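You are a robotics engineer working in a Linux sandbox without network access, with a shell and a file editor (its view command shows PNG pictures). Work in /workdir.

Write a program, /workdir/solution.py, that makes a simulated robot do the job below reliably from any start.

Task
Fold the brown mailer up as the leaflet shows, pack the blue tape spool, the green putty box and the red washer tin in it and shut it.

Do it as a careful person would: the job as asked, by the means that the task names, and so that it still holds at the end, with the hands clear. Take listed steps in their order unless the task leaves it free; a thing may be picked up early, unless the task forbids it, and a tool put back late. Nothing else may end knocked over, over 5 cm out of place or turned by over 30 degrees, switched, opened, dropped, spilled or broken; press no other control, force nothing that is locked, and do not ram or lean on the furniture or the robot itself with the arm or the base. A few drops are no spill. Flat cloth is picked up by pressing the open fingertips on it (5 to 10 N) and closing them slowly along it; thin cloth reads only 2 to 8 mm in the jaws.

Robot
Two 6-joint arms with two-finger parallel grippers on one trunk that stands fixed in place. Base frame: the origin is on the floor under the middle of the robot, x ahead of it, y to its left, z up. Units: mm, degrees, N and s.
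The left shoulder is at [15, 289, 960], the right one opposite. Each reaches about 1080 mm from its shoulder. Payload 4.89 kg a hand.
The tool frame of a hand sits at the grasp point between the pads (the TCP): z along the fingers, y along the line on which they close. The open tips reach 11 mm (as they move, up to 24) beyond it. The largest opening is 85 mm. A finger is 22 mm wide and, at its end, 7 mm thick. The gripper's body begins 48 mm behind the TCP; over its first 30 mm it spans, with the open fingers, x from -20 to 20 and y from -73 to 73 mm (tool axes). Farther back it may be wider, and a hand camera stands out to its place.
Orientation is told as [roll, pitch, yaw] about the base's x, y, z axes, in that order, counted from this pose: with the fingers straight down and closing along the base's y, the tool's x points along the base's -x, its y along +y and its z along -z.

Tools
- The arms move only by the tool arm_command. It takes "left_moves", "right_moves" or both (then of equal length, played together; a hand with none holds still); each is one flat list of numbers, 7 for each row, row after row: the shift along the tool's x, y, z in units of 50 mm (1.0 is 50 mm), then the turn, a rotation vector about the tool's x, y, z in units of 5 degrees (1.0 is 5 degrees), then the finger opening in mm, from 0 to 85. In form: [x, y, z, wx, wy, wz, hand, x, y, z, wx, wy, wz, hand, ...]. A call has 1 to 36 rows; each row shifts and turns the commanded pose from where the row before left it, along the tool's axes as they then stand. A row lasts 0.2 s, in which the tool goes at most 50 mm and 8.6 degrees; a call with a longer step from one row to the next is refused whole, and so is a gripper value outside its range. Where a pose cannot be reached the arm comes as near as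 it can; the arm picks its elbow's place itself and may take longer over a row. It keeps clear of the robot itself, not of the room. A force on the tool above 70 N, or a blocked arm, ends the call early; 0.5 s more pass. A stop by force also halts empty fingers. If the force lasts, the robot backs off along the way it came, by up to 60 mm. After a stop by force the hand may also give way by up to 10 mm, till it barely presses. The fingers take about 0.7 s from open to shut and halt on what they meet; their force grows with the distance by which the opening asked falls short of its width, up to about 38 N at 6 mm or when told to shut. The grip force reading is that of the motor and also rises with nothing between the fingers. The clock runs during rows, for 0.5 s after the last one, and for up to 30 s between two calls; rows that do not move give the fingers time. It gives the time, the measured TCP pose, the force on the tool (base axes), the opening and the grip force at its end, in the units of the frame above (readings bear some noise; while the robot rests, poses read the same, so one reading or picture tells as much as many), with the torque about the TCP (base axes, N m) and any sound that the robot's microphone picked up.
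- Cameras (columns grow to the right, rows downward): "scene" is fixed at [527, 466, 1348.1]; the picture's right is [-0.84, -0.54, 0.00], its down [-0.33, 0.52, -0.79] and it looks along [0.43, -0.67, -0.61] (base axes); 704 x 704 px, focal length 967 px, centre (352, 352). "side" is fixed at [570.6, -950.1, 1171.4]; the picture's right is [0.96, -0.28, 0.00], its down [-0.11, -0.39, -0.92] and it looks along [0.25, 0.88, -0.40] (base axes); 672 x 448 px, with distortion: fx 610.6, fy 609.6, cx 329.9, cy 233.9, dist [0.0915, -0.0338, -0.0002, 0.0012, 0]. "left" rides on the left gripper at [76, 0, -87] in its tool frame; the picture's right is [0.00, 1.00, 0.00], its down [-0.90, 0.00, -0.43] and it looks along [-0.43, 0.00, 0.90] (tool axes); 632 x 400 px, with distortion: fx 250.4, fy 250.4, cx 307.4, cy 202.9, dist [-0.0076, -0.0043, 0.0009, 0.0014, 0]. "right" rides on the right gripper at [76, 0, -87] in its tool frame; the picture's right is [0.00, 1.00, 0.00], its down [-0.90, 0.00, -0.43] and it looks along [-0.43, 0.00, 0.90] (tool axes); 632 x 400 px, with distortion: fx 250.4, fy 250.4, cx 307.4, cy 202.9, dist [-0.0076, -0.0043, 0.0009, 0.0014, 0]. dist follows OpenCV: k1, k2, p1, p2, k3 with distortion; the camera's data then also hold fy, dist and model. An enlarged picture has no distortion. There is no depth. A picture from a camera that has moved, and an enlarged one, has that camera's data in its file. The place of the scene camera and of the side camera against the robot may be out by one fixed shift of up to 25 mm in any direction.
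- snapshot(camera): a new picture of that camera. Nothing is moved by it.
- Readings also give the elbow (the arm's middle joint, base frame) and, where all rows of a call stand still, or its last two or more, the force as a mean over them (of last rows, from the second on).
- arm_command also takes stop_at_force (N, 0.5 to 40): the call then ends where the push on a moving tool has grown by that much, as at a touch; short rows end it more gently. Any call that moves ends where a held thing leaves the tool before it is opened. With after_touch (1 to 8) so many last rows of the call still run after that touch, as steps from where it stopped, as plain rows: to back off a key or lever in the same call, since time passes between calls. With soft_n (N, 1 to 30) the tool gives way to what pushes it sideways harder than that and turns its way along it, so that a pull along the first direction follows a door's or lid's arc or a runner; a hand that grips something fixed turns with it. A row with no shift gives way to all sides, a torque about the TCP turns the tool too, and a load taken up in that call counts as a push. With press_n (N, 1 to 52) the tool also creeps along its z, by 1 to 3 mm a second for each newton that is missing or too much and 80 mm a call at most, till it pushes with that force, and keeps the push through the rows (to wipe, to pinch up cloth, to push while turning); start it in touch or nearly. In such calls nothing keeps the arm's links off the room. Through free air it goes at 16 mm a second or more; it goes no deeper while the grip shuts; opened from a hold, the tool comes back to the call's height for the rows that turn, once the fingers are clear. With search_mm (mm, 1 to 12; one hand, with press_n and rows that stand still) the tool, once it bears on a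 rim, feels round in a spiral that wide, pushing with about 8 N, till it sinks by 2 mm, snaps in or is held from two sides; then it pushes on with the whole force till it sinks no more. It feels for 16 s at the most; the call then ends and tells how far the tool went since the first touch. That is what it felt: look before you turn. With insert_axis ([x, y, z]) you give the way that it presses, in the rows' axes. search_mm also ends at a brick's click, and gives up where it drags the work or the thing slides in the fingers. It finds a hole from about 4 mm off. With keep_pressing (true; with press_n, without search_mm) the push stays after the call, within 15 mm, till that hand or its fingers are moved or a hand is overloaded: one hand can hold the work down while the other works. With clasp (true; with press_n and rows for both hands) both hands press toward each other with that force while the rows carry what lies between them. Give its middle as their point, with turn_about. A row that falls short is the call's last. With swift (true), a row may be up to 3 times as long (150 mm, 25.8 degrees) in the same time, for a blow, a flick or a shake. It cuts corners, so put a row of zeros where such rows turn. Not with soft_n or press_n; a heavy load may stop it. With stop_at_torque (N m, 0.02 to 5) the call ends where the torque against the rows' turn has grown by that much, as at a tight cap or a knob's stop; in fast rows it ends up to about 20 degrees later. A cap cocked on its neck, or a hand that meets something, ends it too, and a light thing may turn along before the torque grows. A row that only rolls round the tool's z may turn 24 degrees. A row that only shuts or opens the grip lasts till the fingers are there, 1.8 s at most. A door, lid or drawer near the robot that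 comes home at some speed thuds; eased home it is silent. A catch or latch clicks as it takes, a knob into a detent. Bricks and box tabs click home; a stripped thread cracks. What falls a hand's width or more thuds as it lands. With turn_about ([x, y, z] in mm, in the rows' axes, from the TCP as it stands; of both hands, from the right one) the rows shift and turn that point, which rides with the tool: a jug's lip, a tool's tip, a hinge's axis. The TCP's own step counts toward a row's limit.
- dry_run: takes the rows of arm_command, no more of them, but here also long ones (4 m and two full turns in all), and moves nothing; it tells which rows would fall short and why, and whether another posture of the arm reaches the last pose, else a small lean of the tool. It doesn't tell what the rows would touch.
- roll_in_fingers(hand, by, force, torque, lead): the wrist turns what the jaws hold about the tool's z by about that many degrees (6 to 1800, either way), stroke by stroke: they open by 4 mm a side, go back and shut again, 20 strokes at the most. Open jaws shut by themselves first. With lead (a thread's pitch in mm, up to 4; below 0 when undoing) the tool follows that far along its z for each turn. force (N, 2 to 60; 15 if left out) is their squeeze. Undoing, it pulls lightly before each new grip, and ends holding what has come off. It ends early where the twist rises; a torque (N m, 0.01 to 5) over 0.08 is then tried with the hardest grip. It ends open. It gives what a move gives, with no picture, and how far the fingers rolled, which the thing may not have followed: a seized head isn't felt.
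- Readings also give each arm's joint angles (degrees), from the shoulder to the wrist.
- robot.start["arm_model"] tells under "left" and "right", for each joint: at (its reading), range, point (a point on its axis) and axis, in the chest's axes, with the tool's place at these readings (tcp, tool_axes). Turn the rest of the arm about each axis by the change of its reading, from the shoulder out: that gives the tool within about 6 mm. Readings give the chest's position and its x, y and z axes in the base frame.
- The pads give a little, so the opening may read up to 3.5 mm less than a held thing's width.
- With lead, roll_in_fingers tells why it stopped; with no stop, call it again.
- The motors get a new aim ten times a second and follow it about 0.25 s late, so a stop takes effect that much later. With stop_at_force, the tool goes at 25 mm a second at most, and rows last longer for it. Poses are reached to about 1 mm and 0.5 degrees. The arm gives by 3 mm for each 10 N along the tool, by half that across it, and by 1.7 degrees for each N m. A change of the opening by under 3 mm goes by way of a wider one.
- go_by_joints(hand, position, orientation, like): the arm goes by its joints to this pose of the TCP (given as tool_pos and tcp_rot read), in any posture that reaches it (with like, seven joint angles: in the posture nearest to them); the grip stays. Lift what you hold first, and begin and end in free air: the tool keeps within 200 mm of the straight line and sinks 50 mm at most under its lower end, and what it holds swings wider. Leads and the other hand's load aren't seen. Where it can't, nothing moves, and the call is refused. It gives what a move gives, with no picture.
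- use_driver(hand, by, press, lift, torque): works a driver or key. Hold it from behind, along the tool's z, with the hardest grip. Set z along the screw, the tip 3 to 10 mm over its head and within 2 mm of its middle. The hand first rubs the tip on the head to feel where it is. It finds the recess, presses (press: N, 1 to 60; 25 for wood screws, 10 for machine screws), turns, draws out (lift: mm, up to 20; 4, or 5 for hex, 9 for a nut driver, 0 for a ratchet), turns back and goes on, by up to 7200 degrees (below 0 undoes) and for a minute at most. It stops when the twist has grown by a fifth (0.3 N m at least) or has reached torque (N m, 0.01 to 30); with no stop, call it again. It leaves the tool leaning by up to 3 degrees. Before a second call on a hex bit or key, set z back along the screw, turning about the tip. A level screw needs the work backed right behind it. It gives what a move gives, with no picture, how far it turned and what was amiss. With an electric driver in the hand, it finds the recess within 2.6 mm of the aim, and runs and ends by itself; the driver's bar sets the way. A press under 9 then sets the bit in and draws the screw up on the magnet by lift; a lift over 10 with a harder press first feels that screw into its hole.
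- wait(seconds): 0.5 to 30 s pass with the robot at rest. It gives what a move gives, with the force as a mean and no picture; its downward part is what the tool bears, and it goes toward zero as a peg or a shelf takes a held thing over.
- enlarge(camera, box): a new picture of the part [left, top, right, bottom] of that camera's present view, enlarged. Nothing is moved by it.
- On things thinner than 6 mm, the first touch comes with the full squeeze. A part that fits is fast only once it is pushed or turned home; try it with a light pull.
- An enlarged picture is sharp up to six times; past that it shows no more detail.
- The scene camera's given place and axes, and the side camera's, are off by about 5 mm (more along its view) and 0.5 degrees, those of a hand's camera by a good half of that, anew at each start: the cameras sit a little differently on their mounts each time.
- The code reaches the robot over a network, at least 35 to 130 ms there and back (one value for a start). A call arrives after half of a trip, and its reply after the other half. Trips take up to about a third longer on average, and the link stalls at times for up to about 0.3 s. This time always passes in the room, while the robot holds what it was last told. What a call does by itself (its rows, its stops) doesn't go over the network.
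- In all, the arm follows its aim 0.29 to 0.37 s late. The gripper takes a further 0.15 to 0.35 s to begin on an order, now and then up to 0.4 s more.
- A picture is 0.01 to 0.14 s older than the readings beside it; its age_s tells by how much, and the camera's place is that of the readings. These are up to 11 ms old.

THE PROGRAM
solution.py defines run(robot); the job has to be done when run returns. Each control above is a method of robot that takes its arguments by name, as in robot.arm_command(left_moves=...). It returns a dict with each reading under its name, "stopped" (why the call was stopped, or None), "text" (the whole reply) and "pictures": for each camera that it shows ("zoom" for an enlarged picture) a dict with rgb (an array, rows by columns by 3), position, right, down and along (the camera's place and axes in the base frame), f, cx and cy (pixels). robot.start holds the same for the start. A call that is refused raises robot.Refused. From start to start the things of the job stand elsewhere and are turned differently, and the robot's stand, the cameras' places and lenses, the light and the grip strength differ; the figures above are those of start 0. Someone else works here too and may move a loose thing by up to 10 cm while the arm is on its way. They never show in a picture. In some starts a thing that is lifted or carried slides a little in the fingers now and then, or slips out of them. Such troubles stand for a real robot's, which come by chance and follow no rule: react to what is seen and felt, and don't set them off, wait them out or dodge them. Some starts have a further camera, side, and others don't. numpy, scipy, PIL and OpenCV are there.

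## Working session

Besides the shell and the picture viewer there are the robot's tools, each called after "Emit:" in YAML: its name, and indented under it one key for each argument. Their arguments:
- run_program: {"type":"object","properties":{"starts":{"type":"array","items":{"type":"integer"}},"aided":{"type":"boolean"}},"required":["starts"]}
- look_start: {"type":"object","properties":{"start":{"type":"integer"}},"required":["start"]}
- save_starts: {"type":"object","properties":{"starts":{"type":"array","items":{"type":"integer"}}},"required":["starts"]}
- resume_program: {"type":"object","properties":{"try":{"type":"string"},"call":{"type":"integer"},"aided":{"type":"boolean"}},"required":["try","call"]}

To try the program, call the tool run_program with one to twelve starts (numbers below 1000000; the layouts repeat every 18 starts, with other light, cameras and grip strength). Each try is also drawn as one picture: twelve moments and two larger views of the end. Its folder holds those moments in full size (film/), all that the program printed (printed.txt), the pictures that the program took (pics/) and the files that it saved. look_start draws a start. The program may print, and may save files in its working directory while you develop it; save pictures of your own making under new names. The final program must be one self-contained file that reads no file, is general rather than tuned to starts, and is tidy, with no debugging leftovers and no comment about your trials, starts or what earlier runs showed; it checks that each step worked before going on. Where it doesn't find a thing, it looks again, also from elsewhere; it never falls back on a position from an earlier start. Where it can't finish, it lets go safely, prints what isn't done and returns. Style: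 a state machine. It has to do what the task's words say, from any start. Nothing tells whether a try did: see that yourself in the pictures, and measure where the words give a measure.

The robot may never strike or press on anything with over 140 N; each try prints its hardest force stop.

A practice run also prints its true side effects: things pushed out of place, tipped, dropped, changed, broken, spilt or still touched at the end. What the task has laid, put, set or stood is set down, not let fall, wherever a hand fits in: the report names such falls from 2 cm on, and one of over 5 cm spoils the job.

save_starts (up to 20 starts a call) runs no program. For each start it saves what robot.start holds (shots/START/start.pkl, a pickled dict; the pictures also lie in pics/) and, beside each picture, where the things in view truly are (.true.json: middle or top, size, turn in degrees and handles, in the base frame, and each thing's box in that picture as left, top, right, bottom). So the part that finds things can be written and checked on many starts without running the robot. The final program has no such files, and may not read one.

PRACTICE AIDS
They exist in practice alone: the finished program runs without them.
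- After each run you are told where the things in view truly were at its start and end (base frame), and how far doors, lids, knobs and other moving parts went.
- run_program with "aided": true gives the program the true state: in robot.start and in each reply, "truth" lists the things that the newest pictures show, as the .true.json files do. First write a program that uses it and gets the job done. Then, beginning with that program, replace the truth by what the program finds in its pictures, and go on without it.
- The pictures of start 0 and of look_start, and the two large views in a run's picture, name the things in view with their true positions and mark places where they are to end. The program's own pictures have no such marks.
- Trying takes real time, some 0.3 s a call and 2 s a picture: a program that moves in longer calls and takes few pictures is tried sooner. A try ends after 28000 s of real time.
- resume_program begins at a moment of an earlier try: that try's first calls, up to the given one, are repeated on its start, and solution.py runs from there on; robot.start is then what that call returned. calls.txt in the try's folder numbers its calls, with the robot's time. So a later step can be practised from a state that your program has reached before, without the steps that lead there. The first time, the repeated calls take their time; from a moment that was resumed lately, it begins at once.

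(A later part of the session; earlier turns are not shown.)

```bash
cd /workdir; cat src/5_job.py | head -420
```

```text
# ---------------------------------------------------------------- the job

ARM_BASE = {side: vec(60, side * 420, 0) for side in HAND}
USUAL_TABLE = 720
PLACE = {"x": 3, "y": 3, "yaw": 1.5}
FAR_PLACE = {"x": 45, "y": 45, "yaw": 10}
DRAG_SPOTS = [vec(x, side * y, THICKNESS) for x, y in ((25, 160), (170, 50), (-55, 30)) for side in HAND]
FOLLOWING = 0.68
FOLDED = 45
VISITS = {"survey": 8, "place_blank": 25, "pack": 30, "make_room": 12, "draw_in": 12, "pick": 16, "put_in": 9,
          "recover": 8}


class Job:
    """Each state method does one step, checks it and names the next state."""

    def __init__(self, robot):
        self.robot = robot
        self.arms = Arms(robot)
        self.model = flat_model(USUAL_TABLE)
        self.white = {}
        self.edge = None
        self.places = {}
        self.packed = {}
        self.waiting = []
        self.nudged = None
        self.nudges = Counter()
        self.put_back_once = set()
        self.carrier = None
        self.trail = []
        self.holder = None
        self.failed = None

    # ---- moving and looking

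    @property
    def frame(self):
        return mailer_frame(self.model)

    def move(self, ways, **options):
        """Like Arms.move, with poses in the mailer's frame."""
        return self.arms.move({side: [self.frame * pose for pose in way] for side, way in ways.items()}, **options)

    def go(self, side, *poses, **options):
        return self.move({side: poses}, **options)

    def view(self, side):
        picture = self.robot.snapshot(camera=HAND[side])["pictures"][HAND[side]]
        view = View(picture, side, self.model, self.white.get(side))
        self.white[side] = view.white
        return view

    def look_from(self, poses):
        """Takes a picture from each of the poses {side: pose}, given in the base frame."""
        self.arms.move({side: [pose] for side, pose in poses.items()}, exact=False)
        for side in poses:
            if np.linalg.norm(self.arms.aim[side].p - self.arms.measured(side).p) > 2.5:
                self.arms.settle(side)
        return [self.view(side) for side in poses]

    def refit(self, views, spread, least):
        """Fits the mailer near where it was and, if that is in doubt, farther off; tells whether the fit is good."""
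        model, agreement = fit_mailer(views, self.model, spread)
        if agreement < 0.55:
            wide = fit_mailer(views, self.model, {**spread, **FAR_PLACE})
            if wide[1] > agreement + 0.05:
                model, agreement = wide
        if agreement >= least:
            self.model = model
        return agreement >= least

    def inspect(self, *sides, angles=(), stands=(0,)):
        """Finds the mailer anew from the lookouts, along with the fold angles that are in doubt."""
        def look(x, y, z):
            return self.look_from({side: self.frame * lookout(side).shift(x, side * y, z) for side in sides})

        spread = {**PLACE, **dict(angles)}
        views = [view for x in stands for view in look(x, 0, 0)]
        if not (self.refit(views, spread, 0.33) or self.refit(views + look(-50, 50, 30), spread, 0.2)):
            raise Trouble("the mailer is not seen where it should be")

    def parked(self, side):
        return looking(vec(470, self.model["y"] + side * 420, self.model["table"] + 370))

    def pinch(self, side, pose, opening=30, distance=70):
        if distance:
            self.go(side, pose.back(distance).jaws(opening))
            self.arms.settle(side)
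        self.go(side, pose.jaws(opening), pose, pose)
        if not 1 < self.arms.width(side) < 14:
            raise Trouble("the card is not between the fingers")

    def release(self, side, opening=30, distance=70):
        pose = self.arms.aim[side].jaws(opening)
        self.arms.move({side: [pose, pose, pose, pose.back(distance)]})

    def press(self, poses, force, above=60, below=15):
        """Lowers fingertips until they bear on something near the poses {side: pose}; tells how much higher that was."""
        self.arms.move({side: [pose.shift(z=above), pose.shift(z=above), pose.shift(z=10)] for side, pose in poses.items()})
        heights = []
        for side, pose in poses.items():
            if not self.arms.move({side: [pose.shift(z=-below)]}, step=3, touch=3):
                raise Trouble("the fingertips met nothing")
            heights.append(self.arms.measured(side).p[2] - pose.p[2])
        self.arms.move({side: [self.arms.aim[side].shift(z=-0.3 * force)] for side in poses})
        return min(heights)

    def let_go(self):
        """Sets down what is carried, lets go of the card and takes both hands up."""
        for side in HAND:
            self.arms.settle(side)
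        if self.carrier:
            self.put_back()
        self.holder = None
        for side in sorted(HAND, key=lambda side: -self.arms.aim[side].p[2]):
            pose = self.arms.aim[side].jaws(np.clip(self.arms.width(side) + 10, 24, 85))
            height = pose.p[2] - self.model["table"]
            way = [pose] * 3 + [pose.back(90)]
            if side == LEFT and height < 60 and pose.R[2, 2] > -0.3:
                way = [pose] + [self.frame * step for step in way_to_floor_hold()[::-1]]
            if height < 235:
                self.arms.move({side: way}, exact=False)
                self.arms.move({side: [self.arms.aim[side].shift(z=60)]}, exact=False)

    def recover(self):
        """Lets go, sees how the mailer stands now and takes up the step that failed."""
        self.let_go()
        if self.failed in ("take_floor", "back_wall", "front_wall"):
            self.model["front"] = 0
            self.inspect(LEFT, RIGHT, angles={"front": 20, "back": 35, "lid": 3})
            if self.model["back"] > 78 and self.model["front"] > 30:
                return "slide_back"
            return "place_blank"
        if self.failed in ("slide_back", "right_ears", "left_ears", "left_wall", "right_wall"):
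            self.model["front"] = 65
            self.inspect(LEFT, RIGHT, angles={"front": 15, "back": 5, "lid": 2})
        if self.failed in ("pick", "put_in", "make_room", "draw_in", "wings"):
            return "pack"
        if self.failed in ("flap", "shut"):
            self.model.update(lid=30, flap=45)
            self.inspect_box(LEFT, RIGHT, angles={"lid": 20, "flap": 25})
            return "flap" if self.model["lid"] < 20 else "shut"
        return "survey" if self.failed == "calibrate" else self.failed

    def give_up(self, state):
        try:
            self.let_go()
        except (Trouble, self.robot.Refused) as trouble:
            print(f"The hands could not be taken clear: {trouble}")
        packed = ", ".join(self.packed) or "nothing"
        print(f"Not done: the step '{state}' and all after it, so the mailer is not shut. Packed: {packed}.")

    # ---- finding the blank and bringing it to the table's edge

    def survey(self):
        views = []
        for x, y in ((700, 0), (640, -90), (760, 90)):
            height = self.model["table"] + 400
            views += self.look_from({LEFT: looking(vec(x - 20, y + 130, height), pitch=16),
                                     RIGHT: looking(vec(x + 20, y - 260, height), pitch=16)})
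            self.model = search_blank(views, self.model)
            if self.refit(views, {"x": 8, "y": 8, "yaw": 3}, 0.2):
                self.note_things(views)
                return "feel_edge" if self.edge is None else "place_blank"
        raise Trouble("the flat mailer is not to be seen")

    def note_things(self, views):
        for thing in THINGS:
            found = [sighting for view in views for sighting in sightings(view, thing, self.model)]
            if found:
                self.places[thing.name] = min(found, key=lambda sighting: sighting.misfit)

    def feel_edge(self):
        """Touches the table's front edge with a fingertip, beside the blank."""
        for distance in (230, 330):
            start = tips_at(vec(self.model["x"] - distance, self.model["y"] + 300, self.model["table"] - 14), DOWN)
            self.arms.move({LEFT: [start.shift(z=150), start.shift(z=35)]})
            if not self.arms.move({LEFT: [start]}, step=4, touch=4):
                break
        else:
            raise Trouble("the table reaches too far toward the robot")
        if not self.arms.move({LEFT: [start.shift(x=distance)]}, step=2.5, touch=4):
            raise Trouble("the table's edge is not felt")
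        self.edge = self.arms.measured(LEFT).p[0] + 11
        here = self.arms.aim[LEFT]
        self.arms.move({LEFT: [here.shift(x=-25), here.shift(x=-25, z=200)]})
        return "place_blank"

    def place_blank(self):
        """Slides and turns the blank, under a fingertip of each hand, a stretch toward the table's edge."""
        yaw, start = wrap(self.model["yaw"]), self.frame.p
        goal = vec(self.edge + (OVERHANG if abs(yaw) < 35 else 90), -205 + 0.55 * (self.edge - 515), start[2])
        shift = goal - start
        if abs(shift[0]) < 4 and abs(shift[1]) < 12 and abs(yaw) < 2:
            return "calibrate" if self.model["back"] < 10 else "take_floor"
        share = min(1 / FOLLOWING, 140 / (np.linalg.norm(shift) + 3.5 * abs(yaw)))

        def track(spot, twist):
            points = [Frame(start + part * shift, turn(Z, yaw + part * twist)).point(spot) for part in np.linspace(0, share, 4)]
            return [tips_at(np.maximum(point, (self.edge + 15, -np.inf, 0)), DOWN) for point in points]

        spots = {}
        for side in sorted(HAND, key=lambda side: -side * start[1]):
            usable = [spot for spot in DRAG_SPOTS if self.frame.point(spot)[0] > self.edge + 25
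                      and (spot[0] < 54 or self.model["back"] < 10)
                      and all(np.linalg.norm(spot - other) > 200 for other in spots.values())
                      and all(np.linalg.norm((pose.p - ARM_BASE[side])[:2]) < 905 for pose in track(spot, -yaw))]
            if usable:
                spots[side] = max(usable, key=lambda spot: side * self.frame.point(spot)[1])
        if not spots:
            raise Trouble("the blank is out of reach")
        twist = -yaw * (len(spots) - 1)
        ways = {side: track(spot, 1.2 * twist) for side, spot in spots.items()}
        self.model["table"] += self.press({side: way[0] for side, way in ways.items()}, 8)
        self.arms.move({side: [pose.shift(z=self.arms.aim[side].p[2] - pose.p[2]) for pose in way]
                        for side, way in ways.items()}, step=8)
        self.arms.move({side: [self.arms.aim[side].shift(z=60)] for side in ways})
        x, y, _ = start + FOLLOWING * share * shift
        self.model.update(x=x, y=y, yaw=yaw + FOLLOWING * share * twist)
        views = self.look_from({side: lookout(side).shift(*self.frame.p) for side in HAND})
        return "place_blank" if self.refit(views, {"x": 15, "y": 15, "yaw": 6}, 0.25) else "survey"

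    def calibrate(self):
        """Sees the blank from several sides, which shows how the cameras sit on the hands."""
        views = []
        for side in HAND:
            self.arms.move({-side: [self.parked(-side)]}, exact=False)
            for yaw, height in ((-55, 320), (0, 250), (55, 320), (0, 350)):
                views += self.look_from({side: self.frame * looking(vec(10, side * 80, height), yaw)})
        self.note_things(views)
        mounts = {("mount", side, i): 3 if i < 3 else 0.3 for side in HAND for i in range(6)}
        model, _ = fit_mailer(views, self.model, {"x": 8, "y": 8, "yaw": 3})
        self.model, agreement = fine_fit(views, model, model, {"x": 8, "y": 8, "yaw": 3, **mounts})
        if agreement < 0.35:
            return "survey"
        self.move({side: [lookout(side)] for side in HAND})
        return "take_floor" if self.overhangs() else "place_blank"

    def overhangs(self):
        return abs(self.model["x"] - self.edge - OVERHANG) < 7 and abs(wrap(self.model["yaw"])) < 3

    # ---- folding

    def take_floor(self):
        """The left hand pinches the overhanging front wall and, beyond its crease, the floor."""
        self.go(LEFT, *way_to_floor_hold(), *[floor_hold(18).jaws(30)] * 3)
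        self.arms.settle(LEFT)
        self.go(LEFT, floor_hold().jaws(30), touch=4)
        self.pinch(LEFT, floor_hold(), distance=0)
        pinched = self.frame.p
        self.inspect(RIGHT)
        if np.linalg.norm(self.frame.p - pinched) > 8:
            raise Trouble("the blank has been moved")
        self.model.update(x=pinched[0], y=pinched[1])
        return "back_wall"

    def back_wall(self):
        """The right hand gets under the lid and pushes the back wall far over, so that it stays upright."""
        self.move({LEFT: [tipped(1) * floor_hold()]}, step=10)
        self.go(RIGHT, *[tipped(1) * pose for pose in (
            back_push(45).shift(y=-170), back_push(-8).shift(y=-90), back_push(-8))])
        for start, end in ((-8, 30), (30, 60), (60, 90), (90, 165)):
            angles = sweep(start, end, 5)
            tilts = [tipped(np.interp(angle, [30, 90], [1, 0])) for angle in angles]
            self.move({LEFT: [tilt * floor_hold() for tilt in tilts],
                       RIGHT: [tilt * back_push(angle) for tilt, angle in zip(tilts, angles)]})
            if self.arms.width(LEFT) > 7.5:
                raise Trouble("the floor has twisted out of the left hand's pinch")
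        self.arms.wait(10)
        self.go(RIGHT, *map(back_push, sweep(165, 70, 10)), back_push(70).shift(y=-140))
        self.model.update({("back ear", side): -20 for side in HAND}, back=88, x=self.edge + 34, yaw=0)
        self.go(LEFT, floor_hold())
        self.inspect(RIGHT, angles={"back": 8, "lid": 4, "flap": 3})
        if not 78 < self.model["back"] < 100:
            raise Trouble("the back wall does not stand")
        return "front_wall"

    def hand_over(self, side):
        if self.holder:
            self.release(self.holder, 24)
        self.holder = side

    def hold_front(self, side):
        """Has this hand hold the front wall upright, taking it over from the other hand if that has it."""
        if self.holder == side:
            return
        if not self.holder:
            self.go(side, front_hold(side, 90, 140).jaws(24))
        self.pinch(side, front_hold(side, self.model["front"]), 24, 80)
        self.go(side, front_hold(side, UPRIGHT))
        self.model["front"] = UPRIGHT
        self.hand_over(side)

    def front_wall(self):
        """The left hand shifts its pinch to the front wall's edge and raises it."""
        self.release(LEFT, 24, 0)
        self.pinch(LEFT, front_hold(LEFT, 0), 24, 0)
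        self.go(LEFT, *[front_hold(LEFT, angle) for angle in sweep(0, UPRIGHT)])
        self.holder = LEFT
        self.model["front"] = UPRIGHT
        return "slide_back"

    def slide_back(self):
        """Slides the mailer onto the table by its front wall, and keeps hold."""
        self.hold_front(LEFT)
        self.model.update(x=max(690, self.edge + 80), y=-165, yaw=0)
        self.go(LEFT, front_hold(LEFT, UPRIGHT), step=10)
        return "right_ears"

    def fold_tab(self, side, end, crease, roll, farthest, seconds):
        def push(angle):
            return tab_push(side, end, crease, roll, angle)

        behind = push(0).shift(x=38 if end > 0 else -22)
        self.go(side, behind.back(120), behind, *map(push, sweep(0, farthest)), push(farthest), push(farthest))
        self.arms.wait(seconds)
        self.go(side, *map(push, sweep(farthest, 60, 15)), push(60).back(80))

    def fold_ears(self, side):
        """Folds in those of a side's two ears that stick out; tells whether both stay in."""
        self.hold_front(-side)
        self.inspect(side, angles={"back": 4, "lid": 2})
        front, back = ears = [("front ear", side), ("back ear", side)]
        if self.model[front] < FOLDED:
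            self.fold_tab(side, -1, vec(-54, side * 90, 20), 25, 152, 5)
        if self.model[back] < FOLDED:
            self.fold_tab(side, 1, vec(54, side * 90, 15), 45, 156, 5)
        self.model.update(dict.fromkeys(ears, 88))
        self.inspect(side, angles={"back": 3, "lid": 2, **dict.fromkeys(ears, 50)}, stands=(85, 0))
        return min(self.model[ear] for ear in ears) >= FOLDED

    def right_ears(self):
        return "left_ears" if self.fold_ears(RIGHT) else "right_ears"

    def left_ears(self):
        return "left_wall" if self.fold_ears(LEFT) else "left_ears"

    def raise_wall(self, side, hold):
        """Tips the mailer to get under a flat side wall, raises it and turns its inner half over the ears."""
        self.go(side, wall_tip(side, 250, 100, 50), wall_tip(side, 250, 16, 50))
        self.go(-side, *[hinged(-side * 93.4 * Y, X, side * angle) * hold for angle in (3, 6, 9, 11)])
        self.go(side, wall_tip(side, 195, 16, 50))
        self.move({-side: [hold], side: [wall_tip(side, 197, 20, 50)]}, step=8)
        self.go(side, *[outer_push(side, angle) for angle in sweep(15, 90)])
        self.go(side, *[inner_push(side, angle) for angle in (0, 0, 0, *sweep(0, 120))])
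        self.model.update({("outer", side): 45, ("rim", side): 60, ("inner", side): 50})

    def lock_wall(self, side):
        """Squeezes the two halves of a side wall together and presses on its rim; tells whether the tabs clicked."""
        clicks = self.arms.clicks
        for seconds in (1, 3, 5):
            for pose in inner_squeeze(side):
                self.go(side, pose, step=5)
            self.arms.wait(seconds)
            if self.arms.width(side) < 12.5:
                break
        self.go(side, *inner_seat(side))
        self.go(side, *[wall_tip(side, 75, z, 0, 30) for z in (10, 85)], *[wall_tip(side, 87.5, 85, 0)] * 2)
        self.go(side, wall_tip(side, 87.5, 52.5, 0), step=5)
        self.go(side, wall_tip(side, 87.5, 85, 0))
        return self.arms.clicks > clicks

    def roll_wall(self, side, hold):
        for _ in range(3):
            if self.model["outer", side] == 0:
                self.raise_wall(side, hold)
            else:
                self.go(side, *wall_catch(side), inner_push(side, 120), step=15)
            if self.lock_wall(side):
                break
        else:
            raise Trouble("the side wall's tabs do not click")
        self.model.update({(name, side): 90 for name in ("outer", "rim", "inner", "front ear", "back ear")})
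        self.inspect(side, angles={"back": 2, "lid": 2})

    def left_wall(self):
        self.hold_front(RIGHT)
        R = turn(Z, -10) @ rolled(LEFT, 55)
        self.go(LEFT, *[tips_at(vec(x, y, 110), R) for x, y in ((20, 190), (110, 190), (110, 80))])
        self.go(LEFT, tips_at(vec(52, 80, 110), R), tips_at(vec(80, 80, 110), R), step=6)
        self.go(LEFT, tips_at(vec(90, 190, 110), R))
        self.roll_wall(LEFT, front_hold(RIGHT, UPRIGHT))
        return "right_wall"

    def right_wall(self):
        self.pinch(LEFT, wall_hold(LEFT), 30, 80)
        self.hand_over(LEFT)
        self.inspect(RIGHT, angles={"back": 2, "lid": 2, "front": 3})
        self.roll_wall(RIGHT, wall_hold(LEFT))
        self.hand_over(None)
        return "pack"

    # ---- packing

    def inspect_box(self, *sides, angles=()):
        """Like inspect, once the side walls keep the front and back walls nearly upright."""
        self.model.update(front=86, back=87)
        self.inspect(*sides, angles={"front": 0.7, "back": 0.7, "lid": 2, **dict(angles)})

    def look_inside(self):
        """Sees what lies where in the box; a thing hidden under the others still counts as packed."""
        self.inspect_box(LEFT, RIGHT, angles={("wing", side): 6 for side in HAND})
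        views = self.look_from({RIGHT: self.frame * looking(vec(-30, 0, 340), pitch=12)})
        self.go(RIGHT, lookout(RIGHT))
        self.note_things(views)
        seen = contents(views[0], self.model)
        hidden = {name: cells for name, cells in self.packed.items() if union(seen)[cells].mean() > 0.6}
        self.packed = {**hidden, **seen}

    def find(self, thing):
        """Looks where the thing was last seen, and then all over the table."""
        spots = [vec(900, 100, 0), vec(900, -380, 0), vec(720, 120, 0), vec(720, -400, 0), vec(980, -60, 0),
                 vec(980, -260, 0), vec(900, 280, 0)]
        last = self.places.pop(thing.name, None)
        for spot in ([last.p] if last else []) + spots:
            side = self.side_of(spot)
            ray = (spot - ARM_BASE[side]) * vec(1, 1, 0)
            eye = ARM_BASE[side] + unit(ray) * min(np.linalg.norm(ray) - 90, 730) + (self.model["table"] + 345) * Z
            views = self.look_from({side: looking(eye, bearing(ray), 0), -side: self.frame * lookout(-side).shift(y=-side * 80)})
            self.note_things(views)
```

```bash
cd /workdir; cat src/5_job.py | sed -n 420,700p; cat dev/harness.py; cat dev/x_f.py; cat dev/s.sh
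```

```text
            self.note_things(views)
            if thing.name in self.places:
                return self.places[thing.name]
        raise Trouble(f"the {thing.name} is not to be seen")

    def side_of(self, point):
        return LEFT if self.frame.local(point)[1] > 0 else RIGHT

    def is_free(self, pose, thing):
        """Whether a hand there keeps off the box and the other things."""
        balls = [((0, y, 0), 14) for y in (-pose.w / 2 - 4, pose.w / 2 + 4)] + HAND_BALLS
        centres = Frame(pose.p, pose.R).point(np.array([centre for centre, _ in balls], float))
        radii = vec(*(radius for _, radius in balls))
        local = self.frame.local(centres)
        gaps = [np.linalg.norm(local - np.clip(local, *block), axis=1) - radii for block in BOX_BLOCKS]
        for name, seen in self.places.items():
            if name != thing.name:
                spine = turn(Z, seen.yaw) @ X * (seen.size[0] - seen.size[1]) / 2
                gaps += [np.linalg.norm(centres - seen.p - end * spine - 18 * Z, axis=1) - radii - seen.size[1] / 2
                         for end in (-1, 0, 1)]
        return np.min(gaps) > 0

    def choose(self, thing, poses_for):
        """The first hand and pose, of those that poses_for(side, heading) offers, that is free and in reach."""
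        place = self.places[thing.name].p
        for side in (self.side_of(place), -self.side_of(place)):
            for pose in poses_for(bearing(place - ARM_BASE[side])):
                way = [pose.back(110), pose]
                if all(self.is_free(step, thing) for step in way) and self.arms.reaches(side, way + [pose.shift(z=30)]):
                    return side, pose
        return None, None

    def close_look(self, side, thing, pose):
        """Looks at the thing from just before it, and moves the pose along with it; None if it is gone."""
        before = self.places[thing.name]
        self.arms.move({side: [pose.back(110).jaws(85), pose.back(50).jaws(85)]})
        self.arms.settle(side)
        for seen in sightings(self.view(side), thing, self.model):
            twist = wrap(seen.yaw - before.yaw, 180) * (seen.size[0] != seen.size[1])
            if np.linalg.norm(seen.p - before.p) < 20 and abs(twist) < 20 and seen.size == before.size:
                self.places[thing.name] = seen
                return Frame(seen.p, turn(Z, twist)) * pose.shift(*-before.p)
        self.arms.move({side: [pose.back(110).jaws(85), pose.back(230).jaws(85)]})
        return None

    def draw_near(self, thing):
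        """Slides a thing that cannot be gripped where it lies toward the arm, under a fingertip."""
        seen = self.places[thing.name]
        side, pose = self.choose(thing, lambda heading: [
            pad_corner_at(seen.p + seen.size[2] * Z, lean, heading + swing)
            for lean in (20, 32, 42) for swing in (0, -35, 35, -70, 70)])
        if side is None:
            raise Trouble(f"the {thing.name} is out of reach")
        pose = self.close_look(side, thing, pose)
        if pose is None:
            return
        ray = (seen.p - ARM_BASE[side]) * vec(1, 1, 0)
        goal = self.frame.local(seen.p - unit(ray) * max(np.linalg.norm(ray) - 860, 40))
        goal[1] = side * max(side * goal[1], 170 if goal[0] > 150 else 215)
        shift = (self.frame.point(goal) - seen.p) * vec(1, 1, 0)
        self.press({side: pose}, 6, above=25)
        there = self.arms.aim[side].shift(*shift)
        self.arms.move({side: [there]}, step=10)
        self.arms.move({side: [there.shift(z=60), there.shift(z=230).jaws(85)]}, exact=False)
        self.places[thing.name] = seen._replace(p=seen.p + shift)

    def pack(self):
        """Looks into the box and picks what is to be done next."""
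        self.look_inside()
        self.waiting = [thing for thing in THINGS if thing.name not in self.packed]
        for name, cells in self.packed.items():
            in_the_way = np.sum(cells & KEPT_CLEAR) > 8
            if self.nudges[name] < 4 and (in_the_way or self.waiting and self.side_push(name)):
                self.nudged = name
                self.nudges[name] += 1
                return "draw_in" if in_the_way else "make_room"
        if self.waiting:
            return "pick"
        return "wings" if min(self.model["wing", side] for side in HAND) < 75 else "flap"

    def side_push(self, name):
        """The fingers' way to push a packed thing toward the nearer side wall, if there is need and room."""
        x, y, _ = BOX_CELLS[self.packed[name]].T
        side = LEFT if y.mean() > 0 else RIGHT
        behind, travel = np.min(side * y), 71 - np.max(side * y)
        start = tips_at(vec(np.clip(x.mean() + 3, -22, 28), side * (behind - 19), THICKNESS + 8), leaning(LEAN))
        lane = footprint((np.ptp(x), 200), x.mean(), side * (behind + 100)) | footprint((36, 14), *start.p[:2])
        if travel < 8 or np.any(lane & union(self.packed) & ~self.packed[name]):
            return []
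        return [start, start.shift(y=side * (travel + 7)), start.shift(y=side * travel)]

    def make_room(self):
        """Pushes a packed thing to the side, where the open hand could not have set it."""
        start, *push = self.side_push(self.nudged)
        self.go(RIGHT, start.shift(-40, 0, 180), start.shift(z=70))
        self.arms.settle(RIGHT)
        self.go(RIGHT, start.shift(z=35))
        if not self.go(RIGHT, start, step=4, touch=3):
            self.go(RIGHT, *push, step=4)
        return self.leave_box(RIGHT)

    def draw_in(self):
        """Slides a packed thing, under a fingertip, away from where the flap and the wings come down."""
        covered = self.packed[self.nudged]
        cells, astray = BOX_CELLS[covered], BOX_CELLS[covered & KEPT_CLEAR]
        shifts = np.clip(astray, (-40, -73, 0), (60, 73, 60)) - astray
        shift = 1.5 * (shifts.max(axis=0) + shifts.min(axis=0))
        spot = np.clip((2 * cells.mean(axis=0) + astray.mean(axis=0)) / 3, (-34, -62, 0), (30, 62, 60))
        finger = pad_corner_at(spot, LEAN, 0)
        self.go(RIGHT, finger.shift(-40, 0, 170))
        self.press({RIGHT: self.frame * finger.shift(z=14)}, 8, above=50, below=22)
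        self.arms.move({RIGHT: [self.arms.aim[RIGHT].shift(*self.frame.R @ shift)]}, step=3)
        return self.leave_box(RIGHT)

    def leave_box(self, side):
        there = self.arms.aim[side]
        self.arms.move({side: [there.shift(z=70), there.shift(x=-40, z=200)]})
        return "pack"

    def pick(self):
        thing = self.waiting[0]
        seen = self.find(thing)

        def grips(heading):
            if seen.size[0] == seen.size[1]:
                yaws = [heading + swing for swing in (0, -30, 30, -60, 60, -90, 90)]
            else:
                yaws = sorted((heading + wrap(seen.yaw + flip - heading) for flip in (0, 180)), key=lambda yaw: abs(yaw - heading))
            return [grip_at(seen.p, seen.size, yaw, 14) for yaw in yaws if abs(yaw - heading) < 115]

        side, pose = self.choose(thing, grips)
        if side is None:
            self.draw_near(thing)
            return "pick"
        pose = self.close_look(side, thing, pose)
        if pose is None:
            return "pick"
        self.arms.move({side: [pose.back(35)] * 3})
        if not self.arms.move({side: [pose]}, step=5, touch=6):
            self.arms.move({side: [pose.jaws(0)] * 3 + [pose.jaws(0).shift(z=28)]}, step=10)
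        if abs(self.arms.width(side) - seen.size[1]) > 5:
            self.arms.move({side: [pose.shift(z=28).jaws(85), pose.back(230).jaws(85)]}, exact=False)
            return "pick"
        self.carrier, self.trail = side, [self.arms.aim[side]]
        return "put_in"

    def put_back(self):
        """Takes the carried thing back the way it came and sets it down on the table."""
        side, self.carrier = self.carrier, None
        self.arms.move({side: self.trail[::-1]}, step=20, exact=False)
        self.arms.move({side: [self.trail[0].shift(z=-35)]}, step=3, touch=3, exact=False)

    def landing(self, thing, size):
        """A clear spot that the open hand can serve, near the thing's slot; failing that, one on top of the others."""
        xs, ys = range(size[0] // 2 - 40, 50 - size[0] // 2, 3), range(size[1] // 2 - 45, 46 - size[1] // 2, 3)
        taken = union(self.packed)
        room = np.minimum(cv2.distanceTransform(np.uint8(~taken), cv2.DIST_L2, 5), 30)
        prints = {spot: footprint(size, *spot) for spot in [thing.slot] + [(x, y) for x in xs for y in ys]}
        scores = {spot: room[cells].min() - 0.3 * np.hypot(*np.subtract(spot, thing.slot))
                  for spot, cells in prints.items() if not taken[cells].any()}
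        if scores:
            return max(scores, key=scores.get), False
        return max(prints, key=lambda spot: taken[prints[spot]].sum()), True

    def has_slipped(self, side, thing):
        """Whether the thing has left the fingers; it is then looked for under the hand."""
        seen = self.places[thing.name]
        if self.arms.width(side) > seen.size[1] - 6:
            return False
        self.places[thing.name] = seen._replace(p=self.arms.aim[side].p)
        self.carrier = None
        return True

    def put_in(self):
        """Carries the thing low round the lid, over the side wall, and sets it down in the box."""
        thing, side = self.waiting[0], self.carrier
        size = self.places[thing.name].size
        spot, on_top = self.landing(thing, size)
        down = grip_at(vec(*spot, THICKNESS), size, 0, 0).jaws(0)
        x, y, z = self.frame.local(self.arms.aim[side].p)
        for point in (vec(x, side * max(side * y, 215), z), vec(down.p[0], side * 215, z),
                      vec(down.p[0], side * 175, down.p[2] + 70), down.p + 70 * Z):
            self.go(side, down._replace(p=point), step=20)
            if self.has_slipped(side, thing):
                self.arms.move({side: [self.arms.aim[side].shift(z=190)]}, exact=False)
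                return "pack"
            self.trail.append(self.arms.aim[side])
        self.arms.settle(side)
        if not self.go(side, down.shift(z=25), step=5, touch=3):
            self.go(side, down.shift(z=-5), step=2, touch=3)
        if self.has_slipped(side, thing):
            return self.leave_box(side)
        height = self.frame.local(self.arms.measured(side).p)[2] - down.p[2]
        if height > (26 if on_top or thing.name in self.put_back_once else 13):
            self.put_back_once.add(thing.name)
            raise Trouble(f"the {thing.name} does not go down into the box")
        self.carrier = None
        self.arms.move({side: [self.arms.aim[side].jaws(size[1] + 7)] * 4})
        del self.places[thing.name]
        return self.leave_box(side)

    # ---- shutting

    def wings(self):
        """Folds each lid wing forward while the other hand steadies the lid by its flap."""
        for side in HAND:
            self.inspect_box(side, -side)
            self.go(-side, flap_hold(-side, 0).back(110).jaws(40))
            self.pinch(-side, flap_hold(-side, 0), 40)
            self.fold_tab(side, 1, vec(56, side * 82.4, 118), 45, 153, 6)
            self.release(-side, 40, 110)
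            self.model["wing", side] = 90
        return "pack"

    def flap(self):
        """The left hand holds the box from now on; the right one creases the tuck flap."""
        def hold(angle):
            """The lid leans back toward the end, which keeps the wrist above the table."""
            return hinged(LID_HINGE, Y, np.interp(angle, [55, 92], [0, 10])) * flap_hold(RIGHT, angle, 40, 0)

        self.go(LEFT, tips_at(vec(-30, 120, 240), DOWN, 30), corner_hold(LEFT).shift(-20, 0, 90).jaws(30))
        self.pinch(LEFT, corner_hold(LEFT), 30, 50)
        self.holder = LEFT
        self.go(RIGHT, hold(self.model["flap"]).back(70).shift(0, -60, 20).jaws(40))
        self.pinch(RIGHT, hold(self.model["flap"]), 40)
        self.go(RIGHT, *map(hold, sweep(self.model["flap"], 92)))
        self.arms.wait(5)
        self.go(RIGHT, *map(hold, sweep(92, 52)))
        self.release(RIGHT, 30, 50)
        self.arms.move({RIGHT: [self.arms.aim[RIGHT].shift(z=40).jaws(85)]})
        self.model.update(lid=0, flap=51)
        return "shut"

    def shut(self):
        """Tips the lid forward, squeezes the flap in under it, steers it behind the front wall and presses."""
        def push(lid):
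            return lid_push(lid, np.interp(lid, [0, 30], [14, 22]), 0, 85)

        start = self.model["lid"] - 12
        lid = np.clip(start + 15, 32, 58)
        self.go(RIGHT, push(start).shift(z=70))
        self.arms.settle(RIGHT)
        self.go(RIGHT, *map(push, sweep(start, lid - 2, 5)), *[lid_push(lid, 22, tilt, 85) for tilt in sweep(0, lid - 68, 6)])
        self.go(RIGHT, *[lid_push(lid, 22, lid - 68, opening) for opening in (75, 65, 56, 56)], step=4)
        self.go(RIGHT, *[lid_and_flap(lid, flap, 56) for flap in sweep(50, 90, 5)])
        self.go(RIGHT, *[lid_and_flap(lid, 114, 43)] * 3, step=3)
        if self.holder:
            self.release(LEFT, 24, 90)
            self.holder = None
        for angle in sweep(lid, 68, 6)[1:]:
            self.go(RIGHT, lid_and_flap(angle, 114, 43), step=5)
        self.go(RIGHT, lid_push(69, 38, 28, 56), lid_push(70, 38, 0, 56), step=3)
        self.go(RIGHT, *[lid_push(angle, 38, 0, 56) for angle in (78, 86, 92)], step=4)
        self.arms.wait(8)
        self.arms.move({RIGHT: [self.arms.aim[RIGHT].shift(z=90)]})
        self.model.update(lid=80, flap=88)
        self.inspect_box(LEFT, RIGHT, angles={"lid": 15})
        if self.model["lid"] < 82:
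            raise Trouble("the lid does not stay shut")
        return "done"


def run(robot):
    job = Job(robot)
    state, visits = "survey", Counter()
    while state != "done":
        visits[state] += 1
        if visits[state] > VISITS.get(state, 3):
            return job.give_up(job.failed if state == "recover" else state)
        try:
            state = getattr(job, state)()
        except (Trouble, robot.Refused) as trouble:
            print(f"{state}: {trouble}")
            if state != "recover":
                job.failed = state
            state = "recover"
    print("The mailer is folded, packed and shut.")


# ================= development harness
import pickle, base64, traceback, time
_log = open('log.txt', 'a')
def log(*a): _log.write(' '.join(str(x) for x in a) + '\n'); _log.flush()
np.set_printoptions(precision=1, suppress=True, linewidth=200)
def short(k): return k if isinstance(k, str) else ('l' if k[1] > 0 else 'r') + ''.join(w[0] for w in k[0].split())
class Proxy:
    def __init__(s, r, n): s.r = r; s.Refused = r.Refused; s.start = r.start; s.n = n; s.T = {}; s.t = 0; s.take(r.start)
    def take(s, o):
        s.t = o.get('t', s.t)
        if 'truth' in o: s.now = {t['name'].replace('brown mailer ', ''): t for t in o['truth']}; s.T.update(s.now)
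    def __getattr__(s, name):
        def call(**kw):
            o = getattr(s.r, name)(**kw); s.n += 1; s.take(o)
            if name in ('arm_command', 'wait'):
                extra = [l for l in o['text'].split('\n') if 'heard' in l or 'short by' in l] + ([o['stopped'][:70]] if o['stopped'] else [])
                hs = [h for h in HAND.values() if h + '_moves' in kw] or list(HAND.values())
                log('  .', s.n, *[f"{h[0]}{np.int32(np.round(o[h + '_tool_pos'])).tolist()} F{np.int32(np.round(o[h + '_ft_force'])).tolist()} w{o[h + '_width']}{' g%.0f' % o[h + '_grasp_force'] if o[h + '_grasp_force'] > 8 else ''}".replace(', ', ',') for h in hs], s.brief(), *(['!'] + extra if extra else []))
            return o
        return call
    def brief(s):
        if 'brown mailer' not in s.T: return ''
        m = s.T['brown mailer']
        return 'T %d,%d,%d y%d t%d ' % (*m['centre'], wrap(m['yaw'] + 90), m['tilt']) + ' '.join(''.join(w[0] for w in n.split()) + '%.0f' % t['now'] for n, t in sorted(s.T.items()) if abs(t.get('now', 0)) >= 3 and not (n[:4] in ('left', 'righ') and abs(t['now'] - 90) < 4))
_fit = fit_mailer
def fit_mailer(views, model, spread):
    m, q = _fit(views, model, spread); R = JOB.robot; e = ''
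    if 'brown mailer' in R.T:
        t = R.T['brown mailer']; e = 'err ' + str(vec(m['x'] - t['centre'][0], m['y'] - t['centre'][1], wrap(m['yaw'] - t['yaw'] - 90)))
    log(' fit', R.n, ''.join(HAND[v.side][0] for v in views), 'q%.2f' % q, ' '.join('%s=%.1f' % (short(k), m[k]) for k in spread), e)
    pickle.dump((model, spread, m, JOB.white, len(views), R.T), open('fit_%03d.pkl' % R.n, 'wb'))
    return m, q
_sight = sightings
def sightings(view, thing, model):
    f = _sight(view, thing, model); R = JOB.robot; t = R.T.get(thing.name)
    if f: log(' see', R.n, HAND[view.side][0], thing.colour, *['%.2f %s %.0f%s' % (x.misfit, x.p[:2], x.yaw, '' if x.size == thing.size else ' ODD') for x in f], *(['true', t['centre'], t['yaw'], t['tilt']] if t else []))
    return f
def wrap_state(name):
    f = getattr(Job, name)
    def g(self):
        R = self.robot
        log('==', name, 'call', R.n, 't', R.t, R.brief())
        d = {k: v for k, v in self.__dict__.items() if k not in ('robot', 'arms')}
        d['places'] = {k: tuple(v) for k, v in d['places'].items()}; d['waiting'] = [t.name for t in d.get('waiting',[])]
        d['trail'] = [tuple(p) for p in d['trail']]; pickle.dump((name, R.n, d, {k: tuple(v) for k, v in self.arms.aim.items()}, self.arms.clicks), open('state_%03d.pkl' % R.n, 'wb'))
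        if name in ('pack', 'done') and R.T: log(' items', *[(t.colour, np.int32(np.round(self.frame.local(vec(*R.T[t.name]['centre'])))).tolist(), R.T[t.name]['tilt']) for t in THINGS if t.name in R.T])
        if name == STOP: raise SystemExit
        try: return f(self)
        except Trouble as e:
            log('TROUBLE', name, e)
            if HALT: raise SystemExit
            raise
    setattr(Job, name, g)
for _n in STATES: 
    if hasattr(Job, _n): wrap_state(_n)
_init = Job.__init__; _run = run
def _job_init(self, robot):
    global JOB
    _init(self, robot); JOB = self
    if RESUME:
        name, n, d, aim, clicks = RESUME; self.__dict__.update(d); self.arms.aim = {k: Pose(*v) for k, v in aim.items()}; self.arms.clicks = clicks
        self.places = {k: Sighting(*v) for k, v in d['places'].items()}
        self.waiting = [t for t in THINGS if t.name in d.get('waiting', [])]; self.trail = [Pose(*p) for p in d.get('trail', [])]
        self.survey = lambda: (self.__dict__.pop('survey'), START or name)[1]
Job.__init__ = _job_init
def run(robot):
    try: _run(Proxy(robot, RESUME[1] if RESUME else 0))
    except SystemExit: pass
    except Exception: log(traceback.format_exc())
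    log('== end', JOB.robot.n, JOB.robot.t, JOB.robot.brief(), 'edge', JOB.edge, 'table', JOB.model['table'], 'mounts', vec(*(JOB.model['mount', s, i] for s in HAND for i in range(6))))
_wait = Arms.wait; _n = Counter()
def _wait2(self, seconds):
    _n[seconds] += 1
    if seconds == 5 and _n[5] == 1: raise Trouble("injected in flap")
    return _wait(self, seconds)
Arms.wait = _wait2
_laf = lid_and_flap
def lid_and_flap(lid, flap, opening):
    if lid > 64 and not _n['l']:
        _n['l'] = 1; raise Trouble("injected in shut")
    return _laf(lid, flap, opening)
#!/bin/bash
# summary of a run's log
grep -E "^(==| fit|TROUBLE|Trace|[A-Za-z]*Error)|!" $1/log.txt | sed -E 's/stopped in row ([0-9]+) \([a-z ]*\): the force on the tool changed.*/touch/; s/ (lbe|lfe|rbe|rfe)(8[89]|9[01])//g' | cut -c1-${2:-150}
```

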